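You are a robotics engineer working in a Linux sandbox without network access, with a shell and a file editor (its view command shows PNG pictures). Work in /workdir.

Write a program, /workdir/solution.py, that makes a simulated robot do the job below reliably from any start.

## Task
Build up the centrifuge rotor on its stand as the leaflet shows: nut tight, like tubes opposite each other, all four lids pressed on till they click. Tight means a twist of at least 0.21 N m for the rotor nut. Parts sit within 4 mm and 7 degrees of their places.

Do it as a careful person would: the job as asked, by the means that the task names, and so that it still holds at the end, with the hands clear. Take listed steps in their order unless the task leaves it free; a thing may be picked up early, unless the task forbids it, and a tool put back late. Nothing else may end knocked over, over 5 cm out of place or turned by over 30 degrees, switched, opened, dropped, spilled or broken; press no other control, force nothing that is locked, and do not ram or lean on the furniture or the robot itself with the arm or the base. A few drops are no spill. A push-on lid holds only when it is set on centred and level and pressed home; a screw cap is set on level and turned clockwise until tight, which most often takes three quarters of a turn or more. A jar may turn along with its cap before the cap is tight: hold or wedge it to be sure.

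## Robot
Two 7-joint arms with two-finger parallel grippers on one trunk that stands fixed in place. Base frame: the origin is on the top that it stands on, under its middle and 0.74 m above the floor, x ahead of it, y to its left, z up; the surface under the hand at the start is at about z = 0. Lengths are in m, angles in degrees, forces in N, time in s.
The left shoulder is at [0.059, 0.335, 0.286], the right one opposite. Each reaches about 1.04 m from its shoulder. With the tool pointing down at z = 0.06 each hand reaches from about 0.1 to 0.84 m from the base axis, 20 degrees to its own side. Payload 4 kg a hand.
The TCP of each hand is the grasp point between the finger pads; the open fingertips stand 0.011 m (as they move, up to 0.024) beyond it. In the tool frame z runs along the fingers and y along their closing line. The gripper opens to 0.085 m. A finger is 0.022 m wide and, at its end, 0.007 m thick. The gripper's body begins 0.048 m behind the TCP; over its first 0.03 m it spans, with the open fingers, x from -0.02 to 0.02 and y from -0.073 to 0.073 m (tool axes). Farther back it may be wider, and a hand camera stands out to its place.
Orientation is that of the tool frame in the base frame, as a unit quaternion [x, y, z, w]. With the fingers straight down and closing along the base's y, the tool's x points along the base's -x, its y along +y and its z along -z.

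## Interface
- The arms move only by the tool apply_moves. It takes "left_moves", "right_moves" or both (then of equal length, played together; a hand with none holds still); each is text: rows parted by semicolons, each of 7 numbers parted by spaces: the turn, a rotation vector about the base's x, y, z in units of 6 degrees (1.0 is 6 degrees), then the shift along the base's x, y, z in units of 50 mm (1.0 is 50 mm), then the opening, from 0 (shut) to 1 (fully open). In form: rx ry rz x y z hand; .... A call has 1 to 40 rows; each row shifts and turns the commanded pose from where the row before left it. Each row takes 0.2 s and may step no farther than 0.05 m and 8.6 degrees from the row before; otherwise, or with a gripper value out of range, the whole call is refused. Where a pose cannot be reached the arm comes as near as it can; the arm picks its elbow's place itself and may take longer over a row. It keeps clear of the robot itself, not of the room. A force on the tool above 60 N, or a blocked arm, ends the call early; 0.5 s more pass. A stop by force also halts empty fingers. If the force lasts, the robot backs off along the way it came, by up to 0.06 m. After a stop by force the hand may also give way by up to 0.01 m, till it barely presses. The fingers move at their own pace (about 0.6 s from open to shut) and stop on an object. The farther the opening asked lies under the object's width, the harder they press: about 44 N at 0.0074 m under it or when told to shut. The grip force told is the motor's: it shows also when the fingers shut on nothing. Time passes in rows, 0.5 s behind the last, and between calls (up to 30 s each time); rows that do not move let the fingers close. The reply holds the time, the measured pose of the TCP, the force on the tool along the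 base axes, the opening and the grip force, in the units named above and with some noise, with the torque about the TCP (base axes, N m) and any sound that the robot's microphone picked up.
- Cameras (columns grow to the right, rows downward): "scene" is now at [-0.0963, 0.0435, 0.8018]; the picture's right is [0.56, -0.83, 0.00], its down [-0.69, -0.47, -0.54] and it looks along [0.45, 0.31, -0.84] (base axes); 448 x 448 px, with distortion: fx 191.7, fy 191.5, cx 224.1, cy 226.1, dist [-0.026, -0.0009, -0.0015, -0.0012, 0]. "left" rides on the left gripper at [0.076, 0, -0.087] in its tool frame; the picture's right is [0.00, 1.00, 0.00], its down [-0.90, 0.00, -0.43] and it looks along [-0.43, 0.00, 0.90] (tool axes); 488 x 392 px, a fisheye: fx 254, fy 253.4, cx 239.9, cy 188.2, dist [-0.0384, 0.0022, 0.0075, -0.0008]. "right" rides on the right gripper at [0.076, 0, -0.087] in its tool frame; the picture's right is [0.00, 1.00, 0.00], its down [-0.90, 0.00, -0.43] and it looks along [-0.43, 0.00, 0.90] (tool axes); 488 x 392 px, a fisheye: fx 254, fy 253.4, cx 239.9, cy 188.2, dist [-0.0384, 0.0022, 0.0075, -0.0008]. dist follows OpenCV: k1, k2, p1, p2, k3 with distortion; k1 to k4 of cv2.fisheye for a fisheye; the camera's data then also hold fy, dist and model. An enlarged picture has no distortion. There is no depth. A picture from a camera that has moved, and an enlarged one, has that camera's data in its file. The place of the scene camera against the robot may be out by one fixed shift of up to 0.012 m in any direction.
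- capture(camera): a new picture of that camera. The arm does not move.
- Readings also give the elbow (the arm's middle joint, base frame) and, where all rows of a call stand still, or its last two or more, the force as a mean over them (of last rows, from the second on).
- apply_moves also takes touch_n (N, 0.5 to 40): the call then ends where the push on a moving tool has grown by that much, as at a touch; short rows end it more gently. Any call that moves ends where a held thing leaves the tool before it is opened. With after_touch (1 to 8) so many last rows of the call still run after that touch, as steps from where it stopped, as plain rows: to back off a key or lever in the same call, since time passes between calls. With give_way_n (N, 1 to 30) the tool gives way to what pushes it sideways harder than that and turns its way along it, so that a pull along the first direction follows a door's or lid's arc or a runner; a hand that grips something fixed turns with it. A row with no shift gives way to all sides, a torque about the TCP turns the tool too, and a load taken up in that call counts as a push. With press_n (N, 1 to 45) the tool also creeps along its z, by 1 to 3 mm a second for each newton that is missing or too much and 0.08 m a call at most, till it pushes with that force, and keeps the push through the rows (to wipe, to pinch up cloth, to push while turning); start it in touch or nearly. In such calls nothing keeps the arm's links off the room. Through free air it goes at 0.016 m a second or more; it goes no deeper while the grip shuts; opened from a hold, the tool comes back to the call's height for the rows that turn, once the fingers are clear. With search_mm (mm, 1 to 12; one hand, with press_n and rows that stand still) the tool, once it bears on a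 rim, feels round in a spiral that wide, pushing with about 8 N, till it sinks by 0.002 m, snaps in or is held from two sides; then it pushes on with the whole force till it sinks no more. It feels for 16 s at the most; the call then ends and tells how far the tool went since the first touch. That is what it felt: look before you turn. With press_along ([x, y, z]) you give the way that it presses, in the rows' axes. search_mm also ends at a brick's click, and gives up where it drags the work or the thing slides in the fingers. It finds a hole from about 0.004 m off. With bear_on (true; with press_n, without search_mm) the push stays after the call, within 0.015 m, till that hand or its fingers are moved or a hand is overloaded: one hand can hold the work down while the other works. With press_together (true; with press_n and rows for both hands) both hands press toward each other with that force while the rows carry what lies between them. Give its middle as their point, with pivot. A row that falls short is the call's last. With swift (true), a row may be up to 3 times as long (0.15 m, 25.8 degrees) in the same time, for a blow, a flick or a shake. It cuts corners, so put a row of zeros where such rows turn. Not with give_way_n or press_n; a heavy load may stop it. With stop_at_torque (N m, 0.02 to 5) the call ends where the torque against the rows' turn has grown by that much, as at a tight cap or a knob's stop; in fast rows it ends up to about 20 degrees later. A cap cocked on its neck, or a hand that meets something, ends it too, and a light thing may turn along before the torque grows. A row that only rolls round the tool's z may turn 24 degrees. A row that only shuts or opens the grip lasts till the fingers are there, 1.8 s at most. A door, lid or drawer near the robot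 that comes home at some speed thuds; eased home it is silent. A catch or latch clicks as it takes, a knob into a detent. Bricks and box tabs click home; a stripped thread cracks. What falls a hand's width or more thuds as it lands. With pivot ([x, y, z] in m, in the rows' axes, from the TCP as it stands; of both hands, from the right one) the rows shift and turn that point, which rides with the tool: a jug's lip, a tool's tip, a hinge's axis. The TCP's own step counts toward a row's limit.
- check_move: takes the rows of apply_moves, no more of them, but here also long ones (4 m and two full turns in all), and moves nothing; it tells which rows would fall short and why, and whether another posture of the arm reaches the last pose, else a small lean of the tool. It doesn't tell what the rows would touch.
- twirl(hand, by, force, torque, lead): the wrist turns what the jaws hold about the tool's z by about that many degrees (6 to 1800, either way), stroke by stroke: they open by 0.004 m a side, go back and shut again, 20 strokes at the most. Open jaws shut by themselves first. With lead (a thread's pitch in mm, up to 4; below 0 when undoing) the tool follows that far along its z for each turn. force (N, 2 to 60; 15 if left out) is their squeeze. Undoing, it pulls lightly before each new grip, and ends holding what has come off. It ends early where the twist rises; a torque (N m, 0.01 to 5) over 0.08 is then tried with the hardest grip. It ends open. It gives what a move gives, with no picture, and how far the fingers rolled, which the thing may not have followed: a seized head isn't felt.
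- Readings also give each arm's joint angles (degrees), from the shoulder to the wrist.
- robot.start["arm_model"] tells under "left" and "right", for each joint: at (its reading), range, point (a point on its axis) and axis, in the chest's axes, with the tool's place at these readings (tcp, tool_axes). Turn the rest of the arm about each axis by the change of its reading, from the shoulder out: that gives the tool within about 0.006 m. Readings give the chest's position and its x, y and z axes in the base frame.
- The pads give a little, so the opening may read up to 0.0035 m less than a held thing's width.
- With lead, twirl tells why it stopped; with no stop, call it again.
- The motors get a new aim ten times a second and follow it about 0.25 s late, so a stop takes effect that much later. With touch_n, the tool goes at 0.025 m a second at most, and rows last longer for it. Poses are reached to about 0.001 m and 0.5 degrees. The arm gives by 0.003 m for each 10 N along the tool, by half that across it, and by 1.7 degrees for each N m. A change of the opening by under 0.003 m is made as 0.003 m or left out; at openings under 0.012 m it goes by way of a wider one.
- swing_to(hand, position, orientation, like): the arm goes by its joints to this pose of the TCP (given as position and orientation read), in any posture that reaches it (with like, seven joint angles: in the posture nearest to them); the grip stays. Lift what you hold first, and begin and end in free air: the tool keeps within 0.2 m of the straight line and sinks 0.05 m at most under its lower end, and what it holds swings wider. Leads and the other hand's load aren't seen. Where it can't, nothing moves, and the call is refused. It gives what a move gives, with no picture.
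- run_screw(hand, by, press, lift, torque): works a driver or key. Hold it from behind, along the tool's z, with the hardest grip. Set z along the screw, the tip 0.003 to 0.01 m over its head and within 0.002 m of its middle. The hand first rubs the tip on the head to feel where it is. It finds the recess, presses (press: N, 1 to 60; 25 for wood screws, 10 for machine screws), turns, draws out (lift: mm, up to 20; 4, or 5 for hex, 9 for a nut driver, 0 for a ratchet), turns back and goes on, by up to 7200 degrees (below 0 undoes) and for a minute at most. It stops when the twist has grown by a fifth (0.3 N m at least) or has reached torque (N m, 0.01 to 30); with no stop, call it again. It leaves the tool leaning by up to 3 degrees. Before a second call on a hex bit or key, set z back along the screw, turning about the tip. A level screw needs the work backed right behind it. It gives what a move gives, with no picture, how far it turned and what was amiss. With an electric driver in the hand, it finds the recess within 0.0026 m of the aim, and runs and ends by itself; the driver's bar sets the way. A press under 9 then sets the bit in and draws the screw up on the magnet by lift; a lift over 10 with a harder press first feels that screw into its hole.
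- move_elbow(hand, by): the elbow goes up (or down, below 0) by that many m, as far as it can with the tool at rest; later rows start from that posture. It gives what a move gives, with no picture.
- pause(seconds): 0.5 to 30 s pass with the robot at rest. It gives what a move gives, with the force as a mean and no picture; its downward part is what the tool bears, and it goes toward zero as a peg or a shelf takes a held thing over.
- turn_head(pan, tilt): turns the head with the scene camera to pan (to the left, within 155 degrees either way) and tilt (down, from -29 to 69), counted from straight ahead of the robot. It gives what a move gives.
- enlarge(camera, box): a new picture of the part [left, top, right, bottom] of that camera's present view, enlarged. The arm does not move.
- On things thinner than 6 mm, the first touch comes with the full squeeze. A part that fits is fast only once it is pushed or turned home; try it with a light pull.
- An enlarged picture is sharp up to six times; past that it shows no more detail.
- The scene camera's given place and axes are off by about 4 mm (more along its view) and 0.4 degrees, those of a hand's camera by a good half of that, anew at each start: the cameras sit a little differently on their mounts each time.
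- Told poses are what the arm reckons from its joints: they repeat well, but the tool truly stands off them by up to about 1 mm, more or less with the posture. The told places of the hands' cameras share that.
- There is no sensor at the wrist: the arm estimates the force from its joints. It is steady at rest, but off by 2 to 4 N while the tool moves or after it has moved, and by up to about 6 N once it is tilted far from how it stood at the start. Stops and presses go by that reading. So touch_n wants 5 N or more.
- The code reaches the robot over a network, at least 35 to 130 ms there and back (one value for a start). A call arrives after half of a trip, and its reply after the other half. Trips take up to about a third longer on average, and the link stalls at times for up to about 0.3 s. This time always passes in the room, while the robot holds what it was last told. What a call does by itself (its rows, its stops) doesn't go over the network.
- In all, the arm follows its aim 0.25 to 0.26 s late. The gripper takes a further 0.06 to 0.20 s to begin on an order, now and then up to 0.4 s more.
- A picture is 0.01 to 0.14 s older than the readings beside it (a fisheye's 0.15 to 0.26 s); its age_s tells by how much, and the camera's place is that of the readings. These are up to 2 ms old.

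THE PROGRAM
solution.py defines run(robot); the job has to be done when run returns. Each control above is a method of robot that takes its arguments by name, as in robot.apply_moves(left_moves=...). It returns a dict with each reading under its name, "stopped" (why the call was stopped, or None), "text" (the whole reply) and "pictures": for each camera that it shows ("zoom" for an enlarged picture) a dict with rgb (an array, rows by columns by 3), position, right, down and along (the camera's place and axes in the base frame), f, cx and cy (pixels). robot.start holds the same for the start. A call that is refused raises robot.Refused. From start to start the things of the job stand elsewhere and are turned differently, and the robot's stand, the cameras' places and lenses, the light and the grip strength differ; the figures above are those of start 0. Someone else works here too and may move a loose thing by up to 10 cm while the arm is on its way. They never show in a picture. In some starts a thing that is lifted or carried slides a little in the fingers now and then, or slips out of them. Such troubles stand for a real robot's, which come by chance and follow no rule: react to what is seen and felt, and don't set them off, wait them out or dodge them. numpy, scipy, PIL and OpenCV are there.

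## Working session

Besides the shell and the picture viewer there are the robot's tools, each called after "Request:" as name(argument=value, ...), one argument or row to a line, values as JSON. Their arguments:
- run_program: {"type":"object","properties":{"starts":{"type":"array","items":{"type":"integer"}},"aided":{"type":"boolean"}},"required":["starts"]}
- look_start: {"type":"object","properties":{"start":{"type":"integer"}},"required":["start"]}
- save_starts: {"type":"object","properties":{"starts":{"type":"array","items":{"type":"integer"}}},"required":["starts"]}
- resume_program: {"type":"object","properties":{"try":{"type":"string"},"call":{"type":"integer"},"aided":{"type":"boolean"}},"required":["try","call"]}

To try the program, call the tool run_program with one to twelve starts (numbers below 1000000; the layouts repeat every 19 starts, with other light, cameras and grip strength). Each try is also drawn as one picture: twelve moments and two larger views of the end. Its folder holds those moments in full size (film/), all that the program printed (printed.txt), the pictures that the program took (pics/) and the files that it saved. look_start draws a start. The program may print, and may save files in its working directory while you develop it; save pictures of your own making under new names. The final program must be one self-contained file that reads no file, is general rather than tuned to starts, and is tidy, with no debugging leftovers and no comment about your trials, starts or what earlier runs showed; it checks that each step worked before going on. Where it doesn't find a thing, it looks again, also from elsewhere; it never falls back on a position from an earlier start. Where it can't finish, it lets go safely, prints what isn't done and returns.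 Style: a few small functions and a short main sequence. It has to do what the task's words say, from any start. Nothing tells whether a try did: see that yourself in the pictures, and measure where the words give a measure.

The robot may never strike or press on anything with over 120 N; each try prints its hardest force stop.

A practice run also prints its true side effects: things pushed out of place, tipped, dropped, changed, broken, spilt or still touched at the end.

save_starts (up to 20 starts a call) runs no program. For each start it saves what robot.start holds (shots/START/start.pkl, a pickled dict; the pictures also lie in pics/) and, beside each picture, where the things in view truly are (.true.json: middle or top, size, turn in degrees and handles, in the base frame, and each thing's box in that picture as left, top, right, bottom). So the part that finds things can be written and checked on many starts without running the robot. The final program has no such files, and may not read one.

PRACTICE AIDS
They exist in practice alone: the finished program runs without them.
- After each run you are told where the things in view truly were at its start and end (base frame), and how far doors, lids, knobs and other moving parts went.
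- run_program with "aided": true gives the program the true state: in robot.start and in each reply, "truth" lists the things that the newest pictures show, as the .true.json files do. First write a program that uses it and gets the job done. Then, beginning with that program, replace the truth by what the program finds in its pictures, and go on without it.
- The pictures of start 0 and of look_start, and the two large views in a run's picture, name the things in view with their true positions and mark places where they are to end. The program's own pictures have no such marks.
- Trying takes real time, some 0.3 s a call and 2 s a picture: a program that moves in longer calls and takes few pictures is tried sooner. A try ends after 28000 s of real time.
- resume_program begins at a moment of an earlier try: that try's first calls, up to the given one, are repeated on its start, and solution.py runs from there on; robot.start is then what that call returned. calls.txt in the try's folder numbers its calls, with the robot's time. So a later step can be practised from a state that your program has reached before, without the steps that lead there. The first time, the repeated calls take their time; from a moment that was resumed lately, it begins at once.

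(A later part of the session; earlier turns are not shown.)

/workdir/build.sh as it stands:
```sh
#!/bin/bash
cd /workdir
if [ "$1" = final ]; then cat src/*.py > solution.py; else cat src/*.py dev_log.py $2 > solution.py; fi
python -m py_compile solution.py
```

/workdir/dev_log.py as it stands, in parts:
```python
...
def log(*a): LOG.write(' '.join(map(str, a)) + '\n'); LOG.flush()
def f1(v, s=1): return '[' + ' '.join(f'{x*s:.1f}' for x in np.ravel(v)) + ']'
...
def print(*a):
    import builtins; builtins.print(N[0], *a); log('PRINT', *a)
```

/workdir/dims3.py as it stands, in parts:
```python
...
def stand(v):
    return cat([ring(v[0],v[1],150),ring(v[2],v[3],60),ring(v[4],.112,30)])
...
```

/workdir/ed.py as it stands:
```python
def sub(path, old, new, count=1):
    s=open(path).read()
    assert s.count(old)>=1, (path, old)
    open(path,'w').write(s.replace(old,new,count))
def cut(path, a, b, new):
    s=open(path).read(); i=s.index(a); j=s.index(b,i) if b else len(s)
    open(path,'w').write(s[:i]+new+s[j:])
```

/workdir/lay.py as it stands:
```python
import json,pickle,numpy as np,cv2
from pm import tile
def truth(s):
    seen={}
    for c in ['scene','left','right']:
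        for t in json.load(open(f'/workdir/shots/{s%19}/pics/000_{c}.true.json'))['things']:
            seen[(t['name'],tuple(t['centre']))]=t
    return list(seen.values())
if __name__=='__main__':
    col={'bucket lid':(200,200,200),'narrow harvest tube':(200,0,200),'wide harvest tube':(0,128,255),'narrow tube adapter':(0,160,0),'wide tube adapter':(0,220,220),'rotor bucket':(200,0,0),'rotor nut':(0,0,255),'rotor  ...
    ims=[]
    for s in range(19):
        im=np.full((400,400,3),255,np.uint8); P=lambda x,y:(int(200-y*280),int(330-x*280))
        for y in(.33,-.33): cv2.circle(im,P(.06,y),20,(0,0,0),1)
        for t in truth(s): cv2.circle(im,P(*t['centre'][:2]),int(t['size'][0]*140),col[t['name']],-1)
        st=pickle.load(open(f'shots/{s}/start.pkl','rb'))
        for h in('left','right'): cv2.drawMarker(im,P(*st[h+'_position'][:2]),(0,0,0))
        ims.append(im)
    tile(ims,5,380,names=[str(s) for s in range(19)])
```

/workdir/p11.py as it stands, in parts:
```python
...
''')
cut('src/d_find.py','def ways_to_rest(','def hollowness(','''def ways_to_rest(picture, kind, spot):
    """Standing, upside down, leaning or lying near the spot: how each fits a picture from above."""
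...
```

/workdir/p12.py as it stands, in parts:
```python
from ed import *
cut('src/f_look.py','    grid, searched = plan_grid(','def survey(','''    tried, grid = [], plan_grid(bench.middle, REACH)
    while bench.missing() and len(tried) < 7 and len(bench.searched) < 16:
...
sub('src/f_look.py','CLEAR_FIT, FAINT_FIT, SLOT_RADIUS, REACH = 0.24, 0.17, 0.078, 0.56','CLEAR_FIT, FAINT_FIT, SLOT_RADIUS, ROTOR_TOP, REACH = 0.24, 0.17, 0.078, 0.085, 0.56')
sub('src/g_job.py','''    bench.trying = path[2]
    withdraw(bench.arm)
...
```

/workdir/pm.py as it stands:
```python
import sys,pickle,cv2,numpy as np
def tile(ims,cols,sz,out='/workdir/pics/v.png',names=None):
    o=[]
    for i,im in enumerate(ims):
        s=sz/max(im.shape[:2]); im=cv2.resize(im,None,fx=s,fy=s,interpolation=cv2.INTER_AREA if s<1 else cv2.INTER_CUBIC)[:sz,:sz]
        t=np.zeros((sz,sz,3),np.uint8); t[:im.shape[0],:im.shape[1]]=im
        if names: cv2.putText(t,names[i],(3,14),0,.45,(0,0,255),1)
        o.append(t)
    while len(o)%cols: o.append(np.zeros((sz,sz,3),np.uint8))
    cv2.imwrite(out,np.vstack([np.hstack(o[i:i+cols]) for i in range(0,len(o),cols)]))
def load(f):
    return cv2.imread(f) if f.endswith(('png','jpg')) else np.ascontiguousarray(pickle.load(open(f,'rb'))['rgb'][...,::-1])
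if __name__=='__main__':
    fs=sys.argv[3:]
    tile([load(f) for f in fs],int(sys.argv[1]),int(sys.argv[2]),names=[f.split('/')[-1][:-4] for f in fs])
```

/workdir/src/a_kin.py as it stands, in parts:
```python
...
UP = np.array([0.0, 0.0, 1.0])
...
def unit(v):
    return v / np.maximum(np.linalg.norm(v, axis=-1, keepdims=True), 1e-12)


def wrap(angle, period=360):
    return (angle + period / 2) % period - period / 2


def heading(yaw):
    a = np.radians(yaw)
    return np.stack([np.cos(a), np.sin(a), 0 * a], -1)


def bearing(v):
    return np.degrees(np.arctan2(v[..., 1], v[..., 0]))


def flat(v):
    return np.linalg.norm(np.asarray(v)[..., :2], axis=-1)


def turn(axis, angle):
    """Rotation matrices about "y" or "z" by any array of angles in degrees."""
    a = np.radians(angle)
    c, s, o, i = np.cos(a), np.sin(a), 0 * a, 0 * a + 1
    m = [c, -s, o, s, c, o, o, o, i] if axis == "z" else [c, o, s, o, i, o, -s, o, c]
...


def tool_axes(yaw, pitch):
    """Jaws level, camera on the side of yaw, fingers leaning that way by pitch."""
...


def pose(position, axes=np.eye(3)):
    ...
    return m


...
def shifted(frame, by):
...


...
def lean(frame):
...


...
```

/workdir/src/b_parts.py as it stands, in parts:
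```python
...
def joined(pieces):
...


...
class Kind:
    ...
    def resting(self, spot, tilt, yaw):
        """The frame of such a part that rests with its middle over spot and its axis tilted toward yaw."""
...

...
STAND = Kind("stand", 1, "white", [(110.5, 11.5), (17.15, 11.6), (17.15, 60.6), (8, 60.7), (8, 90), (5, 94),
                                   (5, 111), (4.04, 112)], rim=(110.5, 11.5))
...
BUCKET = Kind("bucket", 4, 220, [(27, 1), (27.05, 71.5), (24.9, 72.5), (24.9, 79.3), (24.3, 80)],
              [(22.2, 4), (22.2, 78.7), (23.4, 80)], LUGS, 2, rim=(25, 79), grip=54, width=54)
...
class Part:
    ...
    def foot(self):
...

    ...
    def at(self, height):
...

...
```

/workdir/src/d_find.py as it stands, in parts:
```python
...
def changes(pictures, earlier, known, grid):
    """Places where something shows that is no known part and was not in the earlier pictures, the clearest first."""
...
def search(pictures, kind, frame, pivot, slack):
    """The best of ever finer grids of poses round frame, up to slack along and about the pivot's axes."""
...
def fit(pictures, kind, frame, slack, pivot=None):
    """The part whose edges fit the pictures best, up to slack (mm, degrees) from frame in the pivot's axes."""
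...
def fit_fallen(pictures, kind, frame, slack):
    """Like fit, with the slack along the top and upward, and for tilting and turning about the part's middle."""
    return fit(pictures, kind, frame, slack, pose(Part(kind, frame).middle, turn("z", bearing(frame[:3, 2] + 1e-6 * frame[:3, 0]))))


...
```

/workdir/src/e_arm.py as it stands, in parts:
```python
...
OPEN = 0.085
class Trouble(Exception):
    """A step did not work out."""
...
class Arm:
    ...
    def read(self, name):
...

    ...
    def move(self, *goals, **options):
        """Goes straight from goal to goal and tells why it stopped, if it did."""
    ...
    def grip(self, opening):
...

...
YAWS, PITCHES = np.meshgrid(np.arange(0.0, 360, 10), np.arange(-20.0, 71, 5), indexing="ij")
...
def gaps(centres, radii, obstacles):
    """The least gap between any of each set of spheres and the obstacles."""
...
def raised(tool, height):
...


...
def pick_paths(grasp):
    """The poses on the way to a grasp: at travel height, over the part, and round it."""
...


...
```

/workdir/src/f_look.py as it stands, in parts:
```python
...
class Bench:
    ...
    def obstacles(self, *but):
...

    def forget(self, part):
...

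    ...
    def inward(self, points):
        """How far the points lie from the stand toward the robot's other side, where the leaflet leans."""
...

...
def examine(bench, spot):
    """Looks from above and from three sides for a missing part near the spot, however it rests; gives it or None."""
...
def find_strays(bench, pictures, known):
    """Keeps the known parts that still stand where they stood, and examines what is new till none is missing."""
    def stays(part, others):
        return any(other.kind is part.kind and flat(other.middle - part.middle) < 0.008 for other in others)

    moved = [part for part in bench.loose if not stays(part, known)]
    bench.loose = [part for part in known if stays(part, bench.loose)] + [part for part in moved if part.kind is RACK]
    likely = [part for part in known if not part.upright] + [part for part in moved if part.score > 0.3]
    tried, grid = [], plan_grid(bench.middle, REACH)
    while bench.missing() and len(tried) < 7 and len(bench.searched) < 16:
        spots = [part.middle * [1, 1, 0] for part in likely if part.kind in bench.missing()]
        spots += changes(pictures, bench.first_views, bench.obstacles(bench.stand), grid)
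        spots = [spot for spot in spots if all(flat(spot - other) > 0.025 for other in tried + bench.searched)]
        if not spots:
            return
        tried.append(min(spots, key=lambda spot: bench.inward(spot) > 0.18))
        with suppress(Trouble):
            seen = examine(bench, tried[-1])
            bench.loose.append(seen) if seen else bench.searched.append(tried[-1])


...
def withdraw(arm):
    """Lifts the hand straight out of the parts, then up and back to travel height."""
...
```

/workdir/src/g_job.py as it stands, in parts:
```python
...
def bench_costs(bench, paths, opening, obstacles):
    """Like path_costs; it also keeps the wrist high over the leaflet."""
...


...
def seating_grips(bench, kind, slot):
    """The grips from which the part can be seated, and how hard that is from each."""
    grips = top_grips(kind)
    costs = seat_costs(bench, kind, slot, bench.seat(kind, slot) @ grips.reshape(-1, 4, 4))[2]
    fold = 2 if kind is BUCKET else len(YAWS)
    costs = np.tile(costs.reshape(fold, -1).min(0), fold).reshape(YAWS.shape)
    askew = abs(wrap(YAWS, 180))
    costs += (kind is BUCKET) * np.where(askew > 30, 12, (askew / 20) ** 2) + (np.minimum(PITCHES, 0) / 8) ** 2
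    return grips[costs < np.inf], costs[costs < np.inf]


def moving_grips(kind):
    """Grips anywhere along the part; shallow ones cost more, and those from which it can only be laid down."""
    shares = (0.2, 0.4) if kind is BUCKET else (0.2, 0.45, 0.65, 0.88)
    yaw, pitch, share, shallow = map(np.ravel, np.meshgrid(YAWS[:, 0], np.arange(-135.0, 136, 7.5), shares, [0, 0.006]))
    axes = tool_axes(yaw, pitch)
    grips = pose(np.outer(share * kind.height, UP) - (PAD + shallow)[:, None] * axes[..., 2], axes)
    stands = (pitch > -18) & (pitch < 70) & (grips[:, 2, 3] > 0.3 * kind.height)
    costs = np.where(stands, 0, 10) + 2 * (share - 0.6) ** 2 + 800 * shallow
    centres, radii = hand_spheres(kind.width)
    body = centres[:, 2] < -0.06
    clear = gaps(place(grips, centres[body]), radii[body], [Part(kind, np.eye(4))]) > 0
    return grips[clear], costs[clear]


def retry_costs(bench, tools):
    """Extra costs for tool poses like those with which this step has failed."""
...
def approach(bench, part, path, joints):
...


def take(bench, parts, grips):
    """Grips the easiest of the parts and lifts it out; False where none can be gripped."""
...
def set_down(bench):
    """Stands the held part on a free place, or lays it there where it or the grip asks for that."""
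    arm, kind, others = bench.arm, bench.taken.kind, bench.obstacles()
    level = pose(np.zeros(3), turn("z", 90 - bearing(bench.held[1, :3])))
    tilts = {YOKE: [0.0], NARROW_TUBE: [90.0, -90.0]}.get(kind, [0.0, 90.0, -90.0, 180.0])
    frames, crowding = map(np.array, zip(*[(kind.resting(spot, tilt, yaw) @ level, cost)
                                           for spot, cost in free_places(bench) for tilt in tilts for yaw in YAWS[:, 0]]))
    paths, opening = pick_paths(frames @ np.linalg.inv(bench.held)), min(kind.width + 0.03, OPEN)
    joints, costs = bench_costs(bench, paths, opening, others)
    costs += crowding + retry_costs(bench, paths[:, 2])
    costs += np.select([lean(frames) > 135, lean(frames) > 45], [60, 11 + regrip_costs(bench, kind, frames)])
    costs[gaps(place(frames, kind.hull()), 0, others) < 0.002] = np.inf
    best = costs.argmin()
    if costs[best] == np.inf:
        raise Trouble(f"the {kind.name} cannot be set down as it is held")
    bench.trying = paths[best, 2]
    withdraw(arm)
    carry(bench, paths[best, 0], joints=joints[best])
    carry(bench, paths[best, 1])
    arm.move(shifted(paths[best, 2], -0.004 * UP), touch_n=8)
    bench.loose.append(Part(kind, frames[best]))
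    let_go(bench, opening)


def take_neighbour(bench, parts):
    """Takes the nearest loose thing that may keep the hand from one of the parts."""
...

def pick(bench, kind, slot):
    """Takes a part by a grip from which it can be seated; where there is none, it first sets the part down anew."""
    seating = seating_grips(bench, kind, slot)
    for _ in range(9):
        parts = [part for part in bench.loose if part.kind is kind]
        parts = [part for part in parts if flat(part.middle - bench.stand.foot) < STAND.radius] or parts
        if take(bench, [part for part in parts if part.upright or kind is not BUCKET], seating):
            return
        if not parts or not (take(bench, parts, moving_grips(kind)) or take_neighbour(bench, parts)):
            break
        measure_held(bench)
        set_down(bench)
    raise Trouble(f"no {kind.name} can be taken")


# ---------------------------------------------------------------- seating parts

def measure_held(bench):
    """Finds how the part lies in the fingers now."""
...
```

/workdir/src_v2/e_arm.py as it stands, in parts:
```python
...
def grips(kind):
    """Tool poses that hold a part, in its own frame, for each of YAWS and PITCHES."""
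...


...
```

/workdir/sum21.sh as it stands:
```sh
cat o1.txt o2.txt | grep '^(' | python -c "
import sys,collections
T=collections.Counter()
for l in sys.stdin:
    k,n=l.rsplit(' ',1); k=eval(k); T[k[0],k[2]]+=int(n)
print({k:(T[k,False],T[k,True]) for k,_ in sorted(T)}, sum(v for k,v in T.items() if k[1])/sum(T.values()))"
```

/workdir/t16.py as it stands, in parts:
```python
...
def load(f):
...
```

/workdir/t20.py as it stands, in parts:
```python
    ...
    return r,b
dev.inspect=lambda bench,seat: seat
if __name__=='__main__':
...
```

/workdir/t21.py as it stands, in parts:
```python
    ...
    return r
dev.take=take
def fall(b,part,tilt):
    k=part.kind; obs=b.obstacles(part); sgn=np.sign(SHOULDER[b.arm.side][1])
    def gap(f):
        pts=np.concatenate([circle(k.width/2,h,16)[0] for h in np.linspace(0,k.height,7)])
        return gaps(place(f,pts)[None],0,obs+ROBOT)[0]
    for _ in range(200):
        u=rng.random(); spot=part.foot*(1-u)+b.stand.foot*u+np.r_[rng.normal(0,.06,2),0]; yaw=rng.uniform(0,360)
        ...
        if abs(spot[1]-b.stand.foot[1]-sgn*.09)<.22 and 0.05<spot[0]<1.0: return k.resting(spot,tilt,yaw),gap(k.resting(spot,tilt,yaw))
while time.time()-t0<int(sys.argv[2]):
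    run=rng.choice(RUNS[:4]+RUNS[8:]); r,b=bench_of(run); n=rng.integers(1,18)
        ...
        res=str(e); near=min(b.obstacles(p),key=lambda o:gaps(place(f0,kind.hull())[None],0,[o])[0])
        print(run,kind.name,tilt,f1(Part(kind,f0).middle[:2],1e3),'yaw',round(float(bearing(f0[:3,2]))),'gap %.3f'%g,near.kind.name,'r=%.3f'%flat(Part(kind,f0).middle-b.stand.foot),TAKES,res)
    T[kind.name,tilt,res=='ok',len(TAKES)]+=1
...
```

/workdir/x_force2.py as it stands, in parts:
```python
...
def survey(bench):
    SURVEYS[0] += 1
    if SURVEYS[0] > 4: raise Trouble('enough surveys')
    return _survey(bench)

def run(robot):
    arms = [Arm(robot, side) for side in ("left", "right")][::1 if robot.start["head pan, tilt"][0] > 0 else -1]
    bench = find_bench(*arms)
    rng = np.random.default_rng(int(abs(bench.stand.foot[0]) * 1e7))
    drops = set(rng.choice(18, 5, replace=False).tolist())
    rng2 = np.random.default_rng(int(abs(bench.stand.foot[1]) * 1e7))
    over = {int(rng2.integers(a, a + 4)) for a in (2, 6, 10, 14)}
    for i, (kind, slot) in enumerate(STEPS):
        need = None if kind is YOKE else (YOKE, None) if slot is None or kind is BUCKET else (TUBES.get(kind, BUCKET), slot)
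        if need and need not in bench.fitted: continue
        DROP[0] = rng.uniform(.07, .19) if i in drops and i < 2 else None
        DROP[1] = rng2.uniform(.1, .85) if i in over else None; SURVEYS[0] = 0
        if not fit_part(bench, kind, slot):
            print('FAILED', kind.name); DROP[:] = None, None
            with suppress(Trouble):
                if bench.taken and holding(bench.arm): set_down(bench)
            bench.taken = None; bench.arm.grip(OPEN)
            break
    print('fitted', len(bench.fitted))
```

View /workdir/pics/v.png

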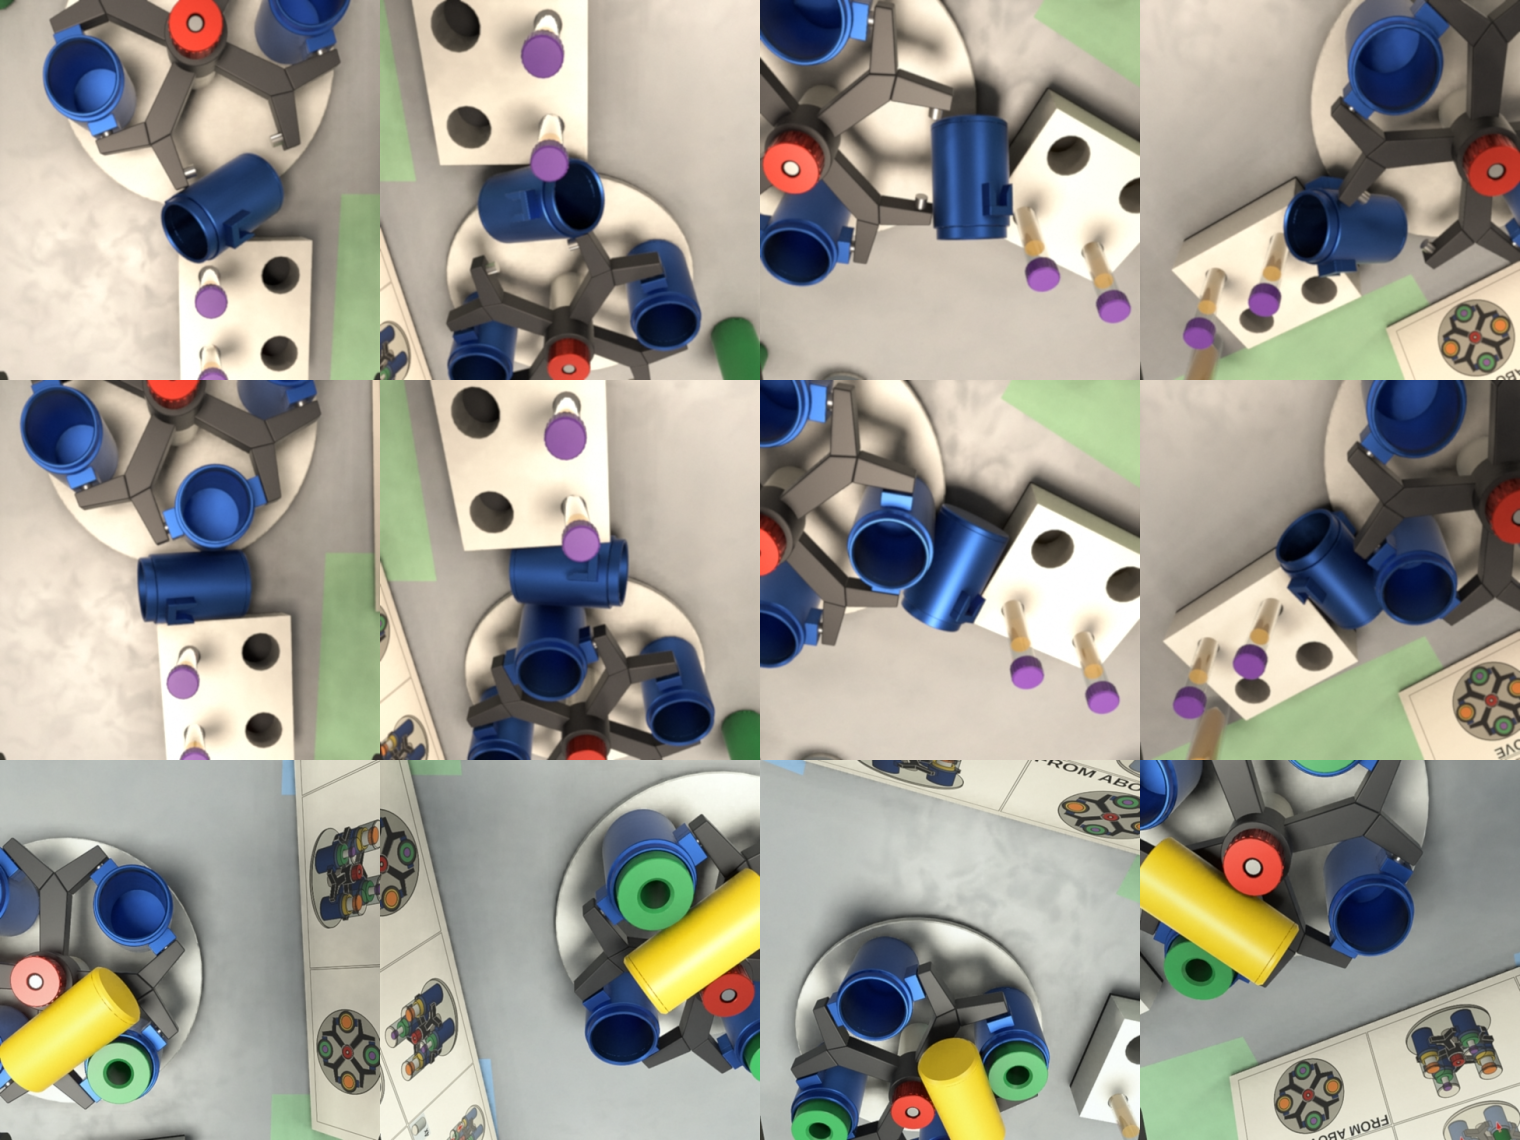

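```bash
cd /workdir && cat > p13.py <<'E'
from ed import *
sub('src/d_find.py','''    return fit(pictures, kind, frame, slack, pose(Part(kind, frame).middle, turn("z", bearing(frame[:3, 2] + 1e-6 * frame[:3, 0]))))''',
'''    toward = bearing(frame[:3, 2] + 1e-6 * frame[:3, 0])
    return fit(pictures, kind, frame, slack, pose(Part(kind, frame).middle, turn("z", toward)))''')
sub('src/g_job.py','''    frames, crowding = map(np.array, zip(*[(kind.resting(spot, tilt, yaw) @ level, cost)
                                           for spot, cost in free_places(bench) for tilt in tilts for yaw in YAWS[:, 0]]))
''','''    ways = product(free_places(bench), tilts, YAWS[:, 0])
    frames, crowding = joined(([kind.resting(spot, tilt, yaw) @ level], [cost]) for (spot, cost), tilt, yaw in ways)
''')
sub('src/g_job.py','shares = (0.2, 0.4) if kind is BUCKET','shares = (0.16, 0.25) if kind is BUCKET')
sub('src/g_job.py','(grips[:, 2, 3] > 0.3 * kind.height)','(grips[:, 2, 3] > min(0.3 * kind.height, 0.022))')
sub('src/g_job.py','''    askew = abs(wrap(YAWS, 180))
    costs += (kind is BUCKET) * np.where(askew > 30, 12, (askew / 20) ** 2) + (np.minimum(PITCHES, 0) / 8) ** 2
''','''    askew = abs(wrap(YAWS, 360 / (kind.fold or len(YAWS))))
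    costs += np.where(askew > 30, 12, (askew / 20) ** 2) + (np.minimum(PITCHES, 0) / 8) ** 2
''')
sub('src/f_look.py','''        spots += changes(pictures, bench.first_views, bench.obstacles(bench.stand), grid)
''','''        fresh = changes(pictures, bench.first_views, bench.obstacles(bench.stand), grid)
        on_rotor = [bench.stand.foot + 0.05 * heading(yaw) for yaw in (0.0, 90.0, 180.0, 270.0) if bench.fitted]
        spots += fresh[:2] + on_rotor + fresh[2:]
''')
sub('src/f_look.py','len(tried) < 7 and len(bench.searched) < 16','len(tried) < 9 and len(bench.searched) < 18')
cut('src/g_job.py','def pick(bench','# ---------------------------------------------------------------- seating parts','''def plan_push(bench, part):
    """The path to a push along a fallen part, the joints that start it and its shift; None where none gains room."""
    kind, others, plans = part.kind, bench.obstacles(part), []
    axis, axes = np.linspace(part.foot, part.at(kind.height), 7), tool_axes(YAWS, PITCHES)[:, :12:2].reshape(-1, 3, 3)
    for (behind, ahead), length in product((axis[[0, -1]], axis[[-1, 0]]), (0.05, 0.08, 0.11)):
        way = unit((ahead - behind) * [1, 1, 0])
        room = gaps(axis + np.linspace(0, length, 6)[:, None, None] * way, kind.width / 2, others)
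        if room.min() > min(room[0], 0) - 0.004 and room[-1] > 0.012 and bench.inward(ahead + length * way) < 0.16:
            tips = raised(pose(behind - 0.03 * way - 0.008 * UP, axes), 0.008)
            paths = pick_paths(shifted(tips, -0.024 * axes[..., 2]))
            joints, costs = bench_costs(bench, paths, 0, bench.obstacles())
            for shift in np.linspace(0.3, 1, 3)[:, None] * (length + 0.02) * way:
                costs += bench_costs(bench, shifted(paths[:, 2:], shift), 0, others)[1] / 3
            costs += retry_costs(bench, paths[:, 2]) - 100 * min(room[-1], 0.05)
            plans.append((costs.min(), paths[costs.argmin()], joints[costs.argmin()], shift))
    cost, *plan = min(plans, key=lambda plan: plan[0], default=[np.inf])
    return plan if cost < np.inf else None


def push_clear(bench, part):
    """Slides a fallen part lengthwise out of a tight place with the shut fingers; False where that cannot be done."""
    arm, plan = bench.arm, lean(part.frame) > 30 and plan_push(bench, part)
    if not plan:
        return False
    path, joints, shift = plan
    arm.opening = 0
    approach(bench, part, path, joints)
    bench.forget(part)
    if not arm.move(path[2], touch_n=8):
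        arm.move(shifted(path[2], shift), touch_n=15)
    withdraw(arm)
    arm.grip(OPEN)
    bench.loose += filter(None, [examine(bench, (part.middle + shift - 0.02 * unit(shift)) * [1, 1, 0])])
    return True


def pick(bench, kind, slot):
    """Takes a part by a grip from which it can be seated; where there is none, it first moves the part or another."""
    seating = seating_grips(bench, kind, slot)
    for _ in range(9):
        parts = [part for part in bench.loose if part.kind is kind]
        near = [part for part in parts if flat(part.middle - bench.stand.foot) < STAND.radius + 0.03 * (not part.upright)]
        parts = near or parts
        if take(bench, [part for part in parts if part.upright or kind is not BUCKET], seating):
            return
        if not parts:
            break
        if take(bench, parts, moving_grips(kind)) or not push_clear(bench, parts[0]):
            if not bench.taken and not take_neighbour(bench, parts):
                break
            measure_held(bench)
            set_down(bench)
    raise Trouble(f"no {kind.name} can be taken")


''')
E
python p13.py; python - <<'E'
from ed import *
sub('/workdir/t21.py','dev.take=take\n','''dev.take=take
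def push(b,part):
    plan=lean(part.frame)>30 and plan_push(b,part)
    if not plan: return False
    s=plan[2]; part.frame=shifted(part.frame,s-.02*unit(s)); TAKES.append('push'); return True
dev.push_clear=push; dev.lower=lambda *a:None
''')
E
(python t21.py 1 420 > o1.txt 2>&1 & python t21.py 2 420 > o2.txt 2>&1; wait); bash sum21.sh; grep -hv '^(' o1.txt o2.txt | cut -c1-170
```

```text
{'bucket': (6, 179), 'lid': (3, 157), 'narrow adapter': (1, 80), 'narrow tube': (10, 82), 'nut': (6, 36), 'wide adapter': (2, 89), 'wide tube': (3, 73)} 0.9573590096286108
014_start44 bucket 90.0 [575.0 -187.4] yaw 47 gap 0.002 stand r=0.135 [7] no bucket can be taken
014_start50 nut 90.0 [572.0 486.9] yaw 133 gap 0.001 bucket r=0.202 [0, 105, 112, 112, 112, 112, 112, 112, 112] no nut can be taken
014_start50 narrow tube 90.0 [472.6 301.4] yaw 64 gap 0.000 stand r=0.128 [] no narrow tube can be taken
014_start50 narrow tube 90.0 [522.4 187.7] yaw -31 gap 0.004 stand r=0.126 [] no narrow tube can be taken
025_start63 narrow tube 90.0 [565.8 -68.3] yaw 112 gap 0.001 stand r=0.122 [7] no narrow tube can be taken
025_start62 wide adapter 90.0 [718.3 397.2] yaw 122 gap 0.002 stand r=0.127 [] no wide adapter can be taken
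014_start39 bucket 90.0 [400.3 304.3] yaw -139 gap 0.001 stand r=0.147 [] no bucket can be taken
025_start64 wide adapter 180.0 [733.1 259.9] yaw 165 gap 0.001 stand r=0.133 [15] no wide adapter can be taken
025_start59 lid 90.0 [448.1 279.3] yaw -82 gap 0.000 rack r=0.159 [] no lid can be taken
025_start57 wide tube 90.0 [381.9 318.9] yaw -180 gap 0.002 rack r=0.208 [] no wide tube can be taken
025_start58 narrow tube 90.0 [426.8 307.4] yaw -112 gap 0.002 stand r=0.123 [] no narrow tube can be taken
025_start61 nut 90.0 [779.8 518.8] yaw 0 gap 0.008 wide adapter r=0.287 [15, 105, 113, 113, 113, 113, 113, 113, 113] no nut can be taken
014_start50 narrow tube 90.0 [396.7 340.9] yaw -174 gap 0.002 rack r=0.210 [] no narrow tube can be taken
014_start46 nut 90.0 [418.6 282.0] yaw -178 gap 0.001 rack r=0.186 [] no nut can be taken
025_start64 lid 90.0 [688.4 309.6] yaw 138 gap 0.001 stand r=0.133 [] no lid can be taken
025_start58 narrow tube 90.0 [429.8 313.6] yaw -113 gap 0.001 stand r=0.122 [] no narrow tube can be taken
014_start39 bucket 90.0 [414.4 310.3] yaw 64 gap 0.005 stand r=0.135 [] no bucket can be taken
025_start61 nut 90.0 [861.0 534.8] yaw -10 gap 0.014 nut r=0.355 [30, 23, 120, 120, 120, 120, 120, 120, 120] no nut can be taken
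025_start60 lid 90.0 [477.6 335.7] yaw -119 gap 0.001 stand r=0.136 [] no lid can be taken
014_start44 bucket 90.0 [557.7 -207.4] yaw -120 gap 0.000 stand r=0.132 [7] no bucket can be taken
025_start61 narrow tube 90.0 [491.6 363.7] yaw -129 gap 0.000 stand r=0.122 [0] no narrow tube can be taken
014_start46 nut 90.0 [480.7 267.4] yaw -99 gap 0.001 stand r=0.129 [] no nut can be taken
025_start63 narrow tube 90.0 [562.9 -58.5] yaw 115 gap 0.003 stand r=0.124 [7] no narrow tube can be taken
025_start64 narrow adapter 90.0 [725.0 260.3] yaw 119 gap 0.000 stand r=0.126 [8, 15] no narrow adapter can be taken
025_start58 bucket 90.0 [544.9 399.1] yaw -170 gap 0.000 stand r=0.133 [] no bucket can be taken
014_start44 bucket 90.0 [582.4 -177.1] yaw 48 gap 0.001 stand r=0.137 [7] no bucket can be taken
025_start63 wide tube 90.0 [886.5 -29.9] yaw -91 gap 0.064 lid r=0.441 [23] no wide tube can be taken
025_start60 narrow tube 90.0 [592.2 417.2] yaw -173 gap 0.001 bucket r=0.122 [] no narrow tube can be taken
025_start59 wide tube 90.0 [486.4 262.4] yaw -54 gap 0.001 stand r=0.129 [] no wide tube can be taken
025_start63 narrow tube 90.0 [735.9 7.8] yaw -90 gap 0.002 rack r=0.308 [23] no narrow tube can be taken
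014_start46 nut 90.0 [445.9 210.5] yaw 58 gap 0.001 rack r=0.185 [] no nut can be taken
```

```bash
cd /workdir; cat > t35.py <<'E'
import re
src=open('t21.py').read().replace("        print(run,kind.name,tilt,","        why(b,p); print(run,kind.name,tilt,")
pre='''
def why(b,part):
    if not any(q is part for q in b.loose) or lean(part.frame)>170: return
    kind,others=part.kind,b.obstacles(part)
    axis, axes = np.linspace(part.foot, part.at(kind.height), 7), tool_axes(YAWS, PITCHES)[:, :12:2].reshape(-1, 3, 3)
    for behind,ahead in (axis[[0,-1]],axis[[-1,0]]):
        way=unit((ahead-behind)*[1,1,0]); room=gaps(axis+np.linspace(0,.11,6)[:,None,None]*way,kind.width/2,others)
        tips = raised(pose(behind - 0.03 * way - 0.008 * UP, axes), 0.008); paths = pick_paths(shifted(tips, -0.024 * axes[..., 2]))
        c=[int((bench_costs(b,paths,0,b.obstacles())[1]<30).sum())]+[int((bench_costs(b,shifted(paths[:,2:],s*way),0,others)[1]<30).sum()) for s in (.03,.06,.09,.12)]
        print('    room',f1(room,1e3),'inward',f1(b.inward(ahead+.05*way),1e3),'poses',c)
'''
exec(src.replace("while time.time()-t0",pre+"while time.time()-t0"))
E
(python t35.py 1 200 > o1.txt 2>&1 & python t35.py 2 200 > o2.txt 2>&1; wait); grep -hv '^(' o1.txt o2.txt | cut -c1-130 | head -50
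```

```text
    room [-1.2 -0.7 2.6 4.8 -11.4 -27.0] inward [0.4] poses [130, 138, 110, 105, 108]
    room [-1.2 -1.2 -1.2 -1.1 -0.3 -2.0] inward [-132.1] poses [58, 108, 101, 103, 142]
014_start44 bucket 90.0 [575.0 -187.4] yaw 47 gap 0.002 stand r=0.135 [7] no bucket can be taken
014_start50 nut 90.0 [572.0 486.9] yaw 133 gap 0.001 bucket r=0.202 [0, 105, 112, 112, 112, 112, 112, 112, 112] no nut can be take
    room [0.1 -0.0 -0.0 0.0 0.2 0.4] inward [-111.4] poses [0, 2, 34, 45, 38]
    room [0.1 -9.7 -10.5 -10.5 -10.5 -10.5] inward [81.6] poses [58, 43, 39, 48, 36]
014_start50 narrow tube 90.0 [472.6 301.4] yaw 64 gap 0.000 stand r=0.128 [] no narrow tube can be taken
    room [3.5 3.6 3.8 3.8 4.3 8.6] inward [153.4] poses [1, 90, 74, 58, 55]
    room [3.5 3.5 -10.5 -10.5 -10.5 -10.5] inward [44.1] poses [53, 60, 54, 60, 77]
014_start50 narrow tube 90.0 [522.4 187.7] yaw -31 gap 0.004 stand r=0.126 [] no narrow tube can be taken
    room [0.9 1.0 0.9 1.6 6.2 14.2] inward [150.7] poses [40, 41, 22, 31, 49]
    room [0.9 0.7 0.7 0.7 3.1 6.8] inward [-49.2] poses [59, 72, 47, 24, 25]
025_start63 narrow tube 90.0 [565.8 -68.3] yaw 112 gap 0.001 stand r=0.122 [7] no narrow tube can be taken
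    room [-2.0 -2.1 -2.0 0.4 6.1 15.0] inward [-150.8] poses [0, 21, 37, 48, 66]
    room [-2.0 -2.1 -2.0 -1.1 3.2 7.4] inward [9.4] poses [61, 66, 48, 31, 19]
025_start62 wide adapter 90.0 [718.3 397.2] yaw 122 gap 0.002 stand r=0.127 [] no wide adapter can be taken
    room [-2.6 -16.2 -27.0 -27.0 -27.0 -27.0] inward [21.8] poses [46, 72, 78, 61, 54]
    room [-2.6 -6.4 -7.4 -7.4 -7.3 -7.4] inward [-97.4] poses [0, 57, 61, 74, 67]
014_start39 bucket 90.0 [400.3 304.3] yaw -139 gap 0.001 stand r=0.147 [] no bucket can be taken
025_start64 wide adapter 180.0 [733.1 259.9] yaw 165 gap 0.001 stand r=0.133 [15] no wide adapter can be taken
025_start61 nut 90.0 [861.0 534.8] yaw -10 gap 0.014 nut r=0.355 [30, 23, 120, 120, 120, 120, 120, 120, 120] no nut can be taken
    room [-12.1 -28.0 -28.0 -28.0 -28.0 -28.0] inward [30.7] poses [81, 68, 44, 33, 0]
    room [-12.1 -0.5 -0.4 -0.4 2.0 7.5] inward [-109.0] poses [0, 33, 44, 68, 92]
025_start60 lid 90.0 [477.6 335.7] yaw -119 gap 0.001 stand r=0.136 [] no lid can be taken
    room [-2.2 -2.1 0.1 5.5 10.1 0.5] inward [-163.7] poses [28, 83, 99, 156, 179]
    room [-2.2 -2.2 -2.1 -2.2 -7.8 -26.8] inward [-8.1] poses [141, 170, 151, 88, 78]
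014_start44 bucket 90.0 [557.7 -207.4] yaw -120 gap 0.000 stand r=0.132 [7] no bucket can be taken
    room [-0.6 -10.5 -10.5 -10.5 -10.5 -10.5] inward [19.3] poses [71, 60, 47, 46, 53]
    room [-0.6 0.4 0.4 0.2 1.2 6.0] inward [-148.6] poses [0, 1, 53, 43, 53]
025_start61 narrow tube 90.0 [491.6 363.7] yaw -129 gap 0.000 stand r=0.122 [0] no narrow tube can be taken
    room [-1.1 9.1 22.0 29.1 29.1 29.2] inward [99.8] poses [0, 47, 53, 111, 151]
    room [-1.1 -7.7 -10.3 -10.4 -9.3 -4.6] inward [-16.7] poses [82, 47, 29, 0, 6]
014_start46 nut 90.0 [480.7 267.4] yaw -99 gap 0.001 stand r=0.129 [] no nut can be taken
    room [2.7 2.6 2.4 3.6 8.5 16.8] inward [157.8] poses [30, 40, 14, 41, 60]
    room [2.7 2.5 2.4 2.3 4.2 8.3] inward [-36.9] poses [66, 80, 53, 38, 18]
025_start63 narrow tube 90.0 [562.9 -58.5] yaw 115 gap 0.003 stand r=0.124 [7] no narrow tube can be taken
    room [-3.1 -2.9 -3.1 -1.5 3.3 11.5] inward [-143.2] poses [1, 17, 26, 46, 69]
    room [-3.1 -2.9 -3.1 -1.4 1.7 7.9] inward [20.6] poses [60, 71, 44, 26, 19]
025_start64 narrow adapter 90.0 [725.0 260.3] yaw 119 gap 0.000 stand r=0.126 [8, 15] no narrow adapter can be taken
    room [-8.8 -8.7 -8.6 -7.1 -0.7 3.8] inward [-116.3] poses [104, 104, 77, 59, 79]
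    room [-8.8 -8.5 -6.4 3.5 15.1 6.3] inward [-148.8] poses [79, 76, 60, 82, 120]
025_start58 bucket 90.0 [544.9 399.1] yaw -170 gap 0.000 stand r=0.133 [] no bucket can be taken
```

```bash
cd /workdir; python - <<'E'
from ed import *
sub('/workdir/src/g_job.py','(0.05, 0.08, 0.11)):','(0.06, 0.09, 0.12, 0.15)):')
sub('/workdir/src/g_job.py','''if room.min() > min(room[0], 0) - 0.004 and room[-1] > 0.012 and bench.inward(ahead + length * way) < 0.16:''','''if room.min() > min(room[0], 0) - 0.006 and room[-1] > 0.004 and bench.inward(ahead + length * way) < 0.17:''')
sub('/workdir/src/g_job.py','behind - 0.03 * way','behind - 0.025 * way')
sub('/workdir/src/g_job.py','''np.linspace(0.3, 1, 3)[:, None] * (length + 0.02) * way:
                costs += bench_costs(bench, shifted(paths[:, 2:], shift), 0, others)[1] / 3''','''np.linspace(0.25, 1, 4)[:, None] * (length + 0.015) * way:
                costs += bench_costs(bench, shifted(paths[:, 2:], shift), 0, others)[1] / 4''')
sub('/workdir/src/g_job.py','shift - 0.02 * unit(shift)','shift - 0.015 * unit(shift)')
sub('/workdir/t21.py','s-.02*unit(s)','s-.015*unit(s)')
E
(python t21.py 1 330 > o1.txt 2>&1 & python t21.py 2 330 > o2.txt 2>&1; wait); bash sum21.sh; grep -hv '^(' o1.txt o2.txt | cut -c1-150
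```

```text
{'bucket': (3, 146), 'lid': (1, 115), 'narrow adapter': (0, 60), 'narrow tube': (7, 63), 'nut': (5, 25), 'wide adapter': (1, 71), 'wide tube': (2, 60)} 0.9660107334525939
014_start50 nut 90.0 [572.0 486.9] yaw 133 gap 0.001 bucket r=0.202 [0, 105, 112, 112, 112, 112, 112, 112, 112] no nut can be taken
014_start50 narrow tube 90.0 [472.6 301.4] yaw 64 gap 0.000 stand r=0.128 [] no narrow tube can be taken
014_start50 narrow tube 90.0 [522.4 187.7] yaw -31 gap 0.004 stand r=0.126 [] no narrow tube can be taken
025_start63 narrow tube 90.0 [565.8 -68.3] yaw 112 gap 0.001 stand r=0.122 [7] no narrow tube can be taken
014_start39 bucket 90.0 [400.3 304.3] yaw -139 gap 0.001 stand r=0.147 [] no bucket can be taken
025_start64 wide adapter 180.0 [733.1 259.9] yaw 165 gap 0.001 stand r=0.133 [15] no wide adapter can be taken
025_start60 bucket 90.0 [605.7 444.6] yaw 145 gap 0.001 stand r=0.148 [0, 7, 0] no bucket can be taken
025_start57 wide tube 90.0 [381.9 318.9] yaw -180 gap 0.002 rack r=0.208 [] no wide tube can be taken
025_start58 narrow tube 90.0 [426.8 307.4] yaw -112 gap 0.002 stand r=0.123 [] no narrow tube can be taken
025_start61 nut 90.0 [779.8 518.8] yaw 0 gap 0.008 wide adapter r=0.287 [15, 105, 113, 113, 113, 113, 113, 113, 113] no nut can be taken
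014_start50 narrow tube 90.0 [396.7 340.9] yaw -174 gap 0.002 rack r=0.210 [] no narrow tube can be taken
014_start46 nut 90.0 [418.6 282.0] yaw -178 gap 0.001 rack r=0.186 [] no nut can be taken
025_start61 nut 90.0 [861.0 534.8] yaw -10 gap 0.014 nut r=0.355 [30, 23, 120, 120, 120, 120, 120, 120, 120] no nut can be taken
025_start60 lid 90.0 [477.6 335.7] yaw -119 gap 0.001 stand r=0.136 [] no lid can be taken
025_start61 narrow tube 90.0 [491.6 363.7] yaw -129 gap 0.000 stand r=0.122 [0] no narrow tube can be taken
014_start46 nut 90.0 [480.7 267.4] yaw -99 gap 0.001 stand r=0.129 [] no nut can be taken
025_start63 narrow tube 90.0 [562.9 -58.5] yaw 115 gap 0.003 stand r=0.124 [7] no narrow tube can be taken
014_start44 bucket 90.0 [582.4 -177.1] yaw 48 gap 0.001 stand r=0.137 [7] no bucket can be taken
025_start63 wide tube 90.0 [886.5 -29.9] yaw -91 gap 0.064 lid r=0.441 [23] no wide tube can be taken
```

```bash
cd /workdir && python - <<'E'
s=open('x_force2.py').read()
s=s.replace("SURVEYS[0] > 4","SURVEYS[0] > 3")
s=s.replace("over = {int(rng2.integers(a, a + 4)) for a in (2, 6, 10, 14)}","over = {int(rng2.integers(a, b)) for a, b in ((6, 14), (12, 18))}")
s=s.replace("if i in drops and i < 2 else None","if i in drops and i not in over else None")
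s=s.replace("rng.choice(18, 5, replace=False).tolist())","rng.choice(18, 3, replace=False).tolist() + [int(rng.integers(2, 6))])")
s=s.replace("def run(robot):","""_pick, _push, PUSHED = pick, push_clear, [0]
def push_clear(bench, part):
    log('PLAN push', part.kind.name, f1(part.middle, 1e3), 'yaw', round(bearing(part.frame[:3, 2]))); r = _push(bench, part); log('  -> pushed', r); return r
def pick(bench, kind, slot):
    for part in [p for p in bench.loose if p.kind is kind and 60 < lean(p.frame) < 120][:1]:
        if PUSHED[0] < 1: PUSHED[0] += push_clear(bench, part)
    return _pick(bench, kind, slot)

def run(robot):""")
open('x_force3.py','w').write(s)
E
./build.sh dev x_force3.py; awk 'length>120' src/*.py; python t20.py 0 9 2>&1 | awk '{print}' | grep -v straight | head
```

```text
        near = [part for part in parts if flat(part.middle - bench.stand.foot) < STAND.radius + 0.03 * (not part.upright)]
014_start39
Traceback (most recent call last):
  File "/workdir/t20.py", line 18, in <module>
    lift=c[-1]; insert(b,kind,slot); sw=[x[0] for x in r.calls[n:]]
                ~~~~~~^^^^^^^^^^^^^
  File "<string>", line 1340, in insert
  File "<string>", line 1316, in lower
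dev.Trouble: the nut meets no thread, so it is upside down
```

```bash
cd /workdir && python - <<'E'
from ed import *
sub('/workdir/src/g_job.py','''        near = [part for part in parts if flat(part.middle - bench.stand.foot) < STAND.radius + 0.03 * (not part.upright)]
        parts = near or parts
''','''        fallen = [part for part in parts if not part.upright or part.foot[2] > 0.008]
        parts = [part for part in fallen if flat(part.middle - bench.stand.foot) < STAND.radius + 0.03] or parts
''')
sub('/workdir/t20.py','dev.inspect=lambda','dev.lower=lambda *a:None\ndev.inspect=lambda')
E
./build.sh dev x_force3.py; awk 'length>120' src/*.py; (python t20.py 0 1 2 3 8 9 > o1.txt 2>&1 & python t20.py 10 11 12 13 14 15 > o2.txt 2>&1; wait); cat o1.txt o2.txt | grep "yoke\|Error\|Trouble" | cut -c1-120; cat o1.txt o2.txt | wc -l
```

```text
  yoke            None from [782.5 224.0] pitch 15 swings 1 lift 0.025 leg 0.01 rows 9 straight 0.2s
  yoke            None from [230.0 -66.5] pitch 10 swings 1 lift 0.025 leg 0.00 rows 9 straight 0.2s
  yoke            None from [857.5 371.5] pitch 20 swings 1 lift 0.025 leg 0.02 rows 9 straight 0.2s
  yoke            None from [835.0 274.0] pitch 20 swings 1 lift 0.025 leg 0.00 rows 9 straight 0.2s
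  yoke            None from [842.5 266.5] pitch 20 swings 1 lift 0.025 leg 0.02 rows 9 straight 0.2s
  yoke            None from [782.5 221.5] pitch 15 swings 1 lift 0.025 leg 0.01 rows 9 straight 0.2s
  yoke            None from [870.0 284.0] pitch 25 swings 1 lift 0.025 leg 0.03 rows 11 straight 0.2s
  yoke            None from [845.0 269.0] pitch 20 swings 1 lift 0.025 leg 0.00 rows 9 straight 0.2s
  yoke            None from [830.0 259.0] pitch 20 swings 1 lift 0.025 leg 0.00 rows 9 straight 0.2s
  yoke            None from [880.0 274.0] pitch 25 swings 1 lift 0.025 leg 0.03 rows 11 straight 0.2s
  yoke            None from [227.5 -61.5] pitch 5 swings 1 lift 0.025 leg 0.00 rows 10 straight 0.2s
  yoke            None from [875.0 181.5] pitch 25 swings 1 lift 0.025 leg 0.02 rows 10 straight 0.2s
228
```

```bash
cd /workdir && cat > t36.py <<'E'
from dev import *
import re
o=[]
for f in glob.glob('runs/0[123]*/log.txt'):
    t=open(f).read(); m=re.search(r'(\d+) fit stand score ([.\d]+).*\n(?:.*\n)??\s+(\d+) fit yoke held',t)
    if m:
        try: d=pickle.load(open(f.replace('log.txt',f'f{int(m[3]):04d}.pkl'),'rb'))
        except Exception: continue
        h=np.linalg.inv(d['result'])@d['tool']; o.append((round(abs(float(wrap(bearing(h[:3,1]),90)))),float(m[2]),round(float(180-lean(d['tool'])))))
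print(sorted(o))
E
python t36.py
```

```text
[(0, 0.38, 20), (0, 0.49, 15), (1, 0.38, 20), (1, 0.4, 20), (1, 0.47, 15), (2, 0.39, 25), (9, 0.31, 20), (9, 0.4, 15), (9, 0.41, 20), (10, 0.38, 25), (10, 0.47, 20), (10, 0.51, 5), (11, 0.3, 20), (11, 0.37, 25), (11, 0.44, 15), (11, 0.49, 5), (11, 0.54, 15), (12, 0.29, 20), (13, 0.32, 20), (13, 0.33, 20), (13, 0.4, 25), (14, 0.32, 20), (14, 0.34, 20), (14, 0.38, 25), (15, 0.28, 20), (15, 0.3, 20), (15, 0.42, 20), (16, 0.38, 25), (18, 0.32, 25), (20, 0.4, 5), (20, 0.44, 5), (20, 0.46, 5), (20, 0.46, 5), (29, 0.39, 5)]
```

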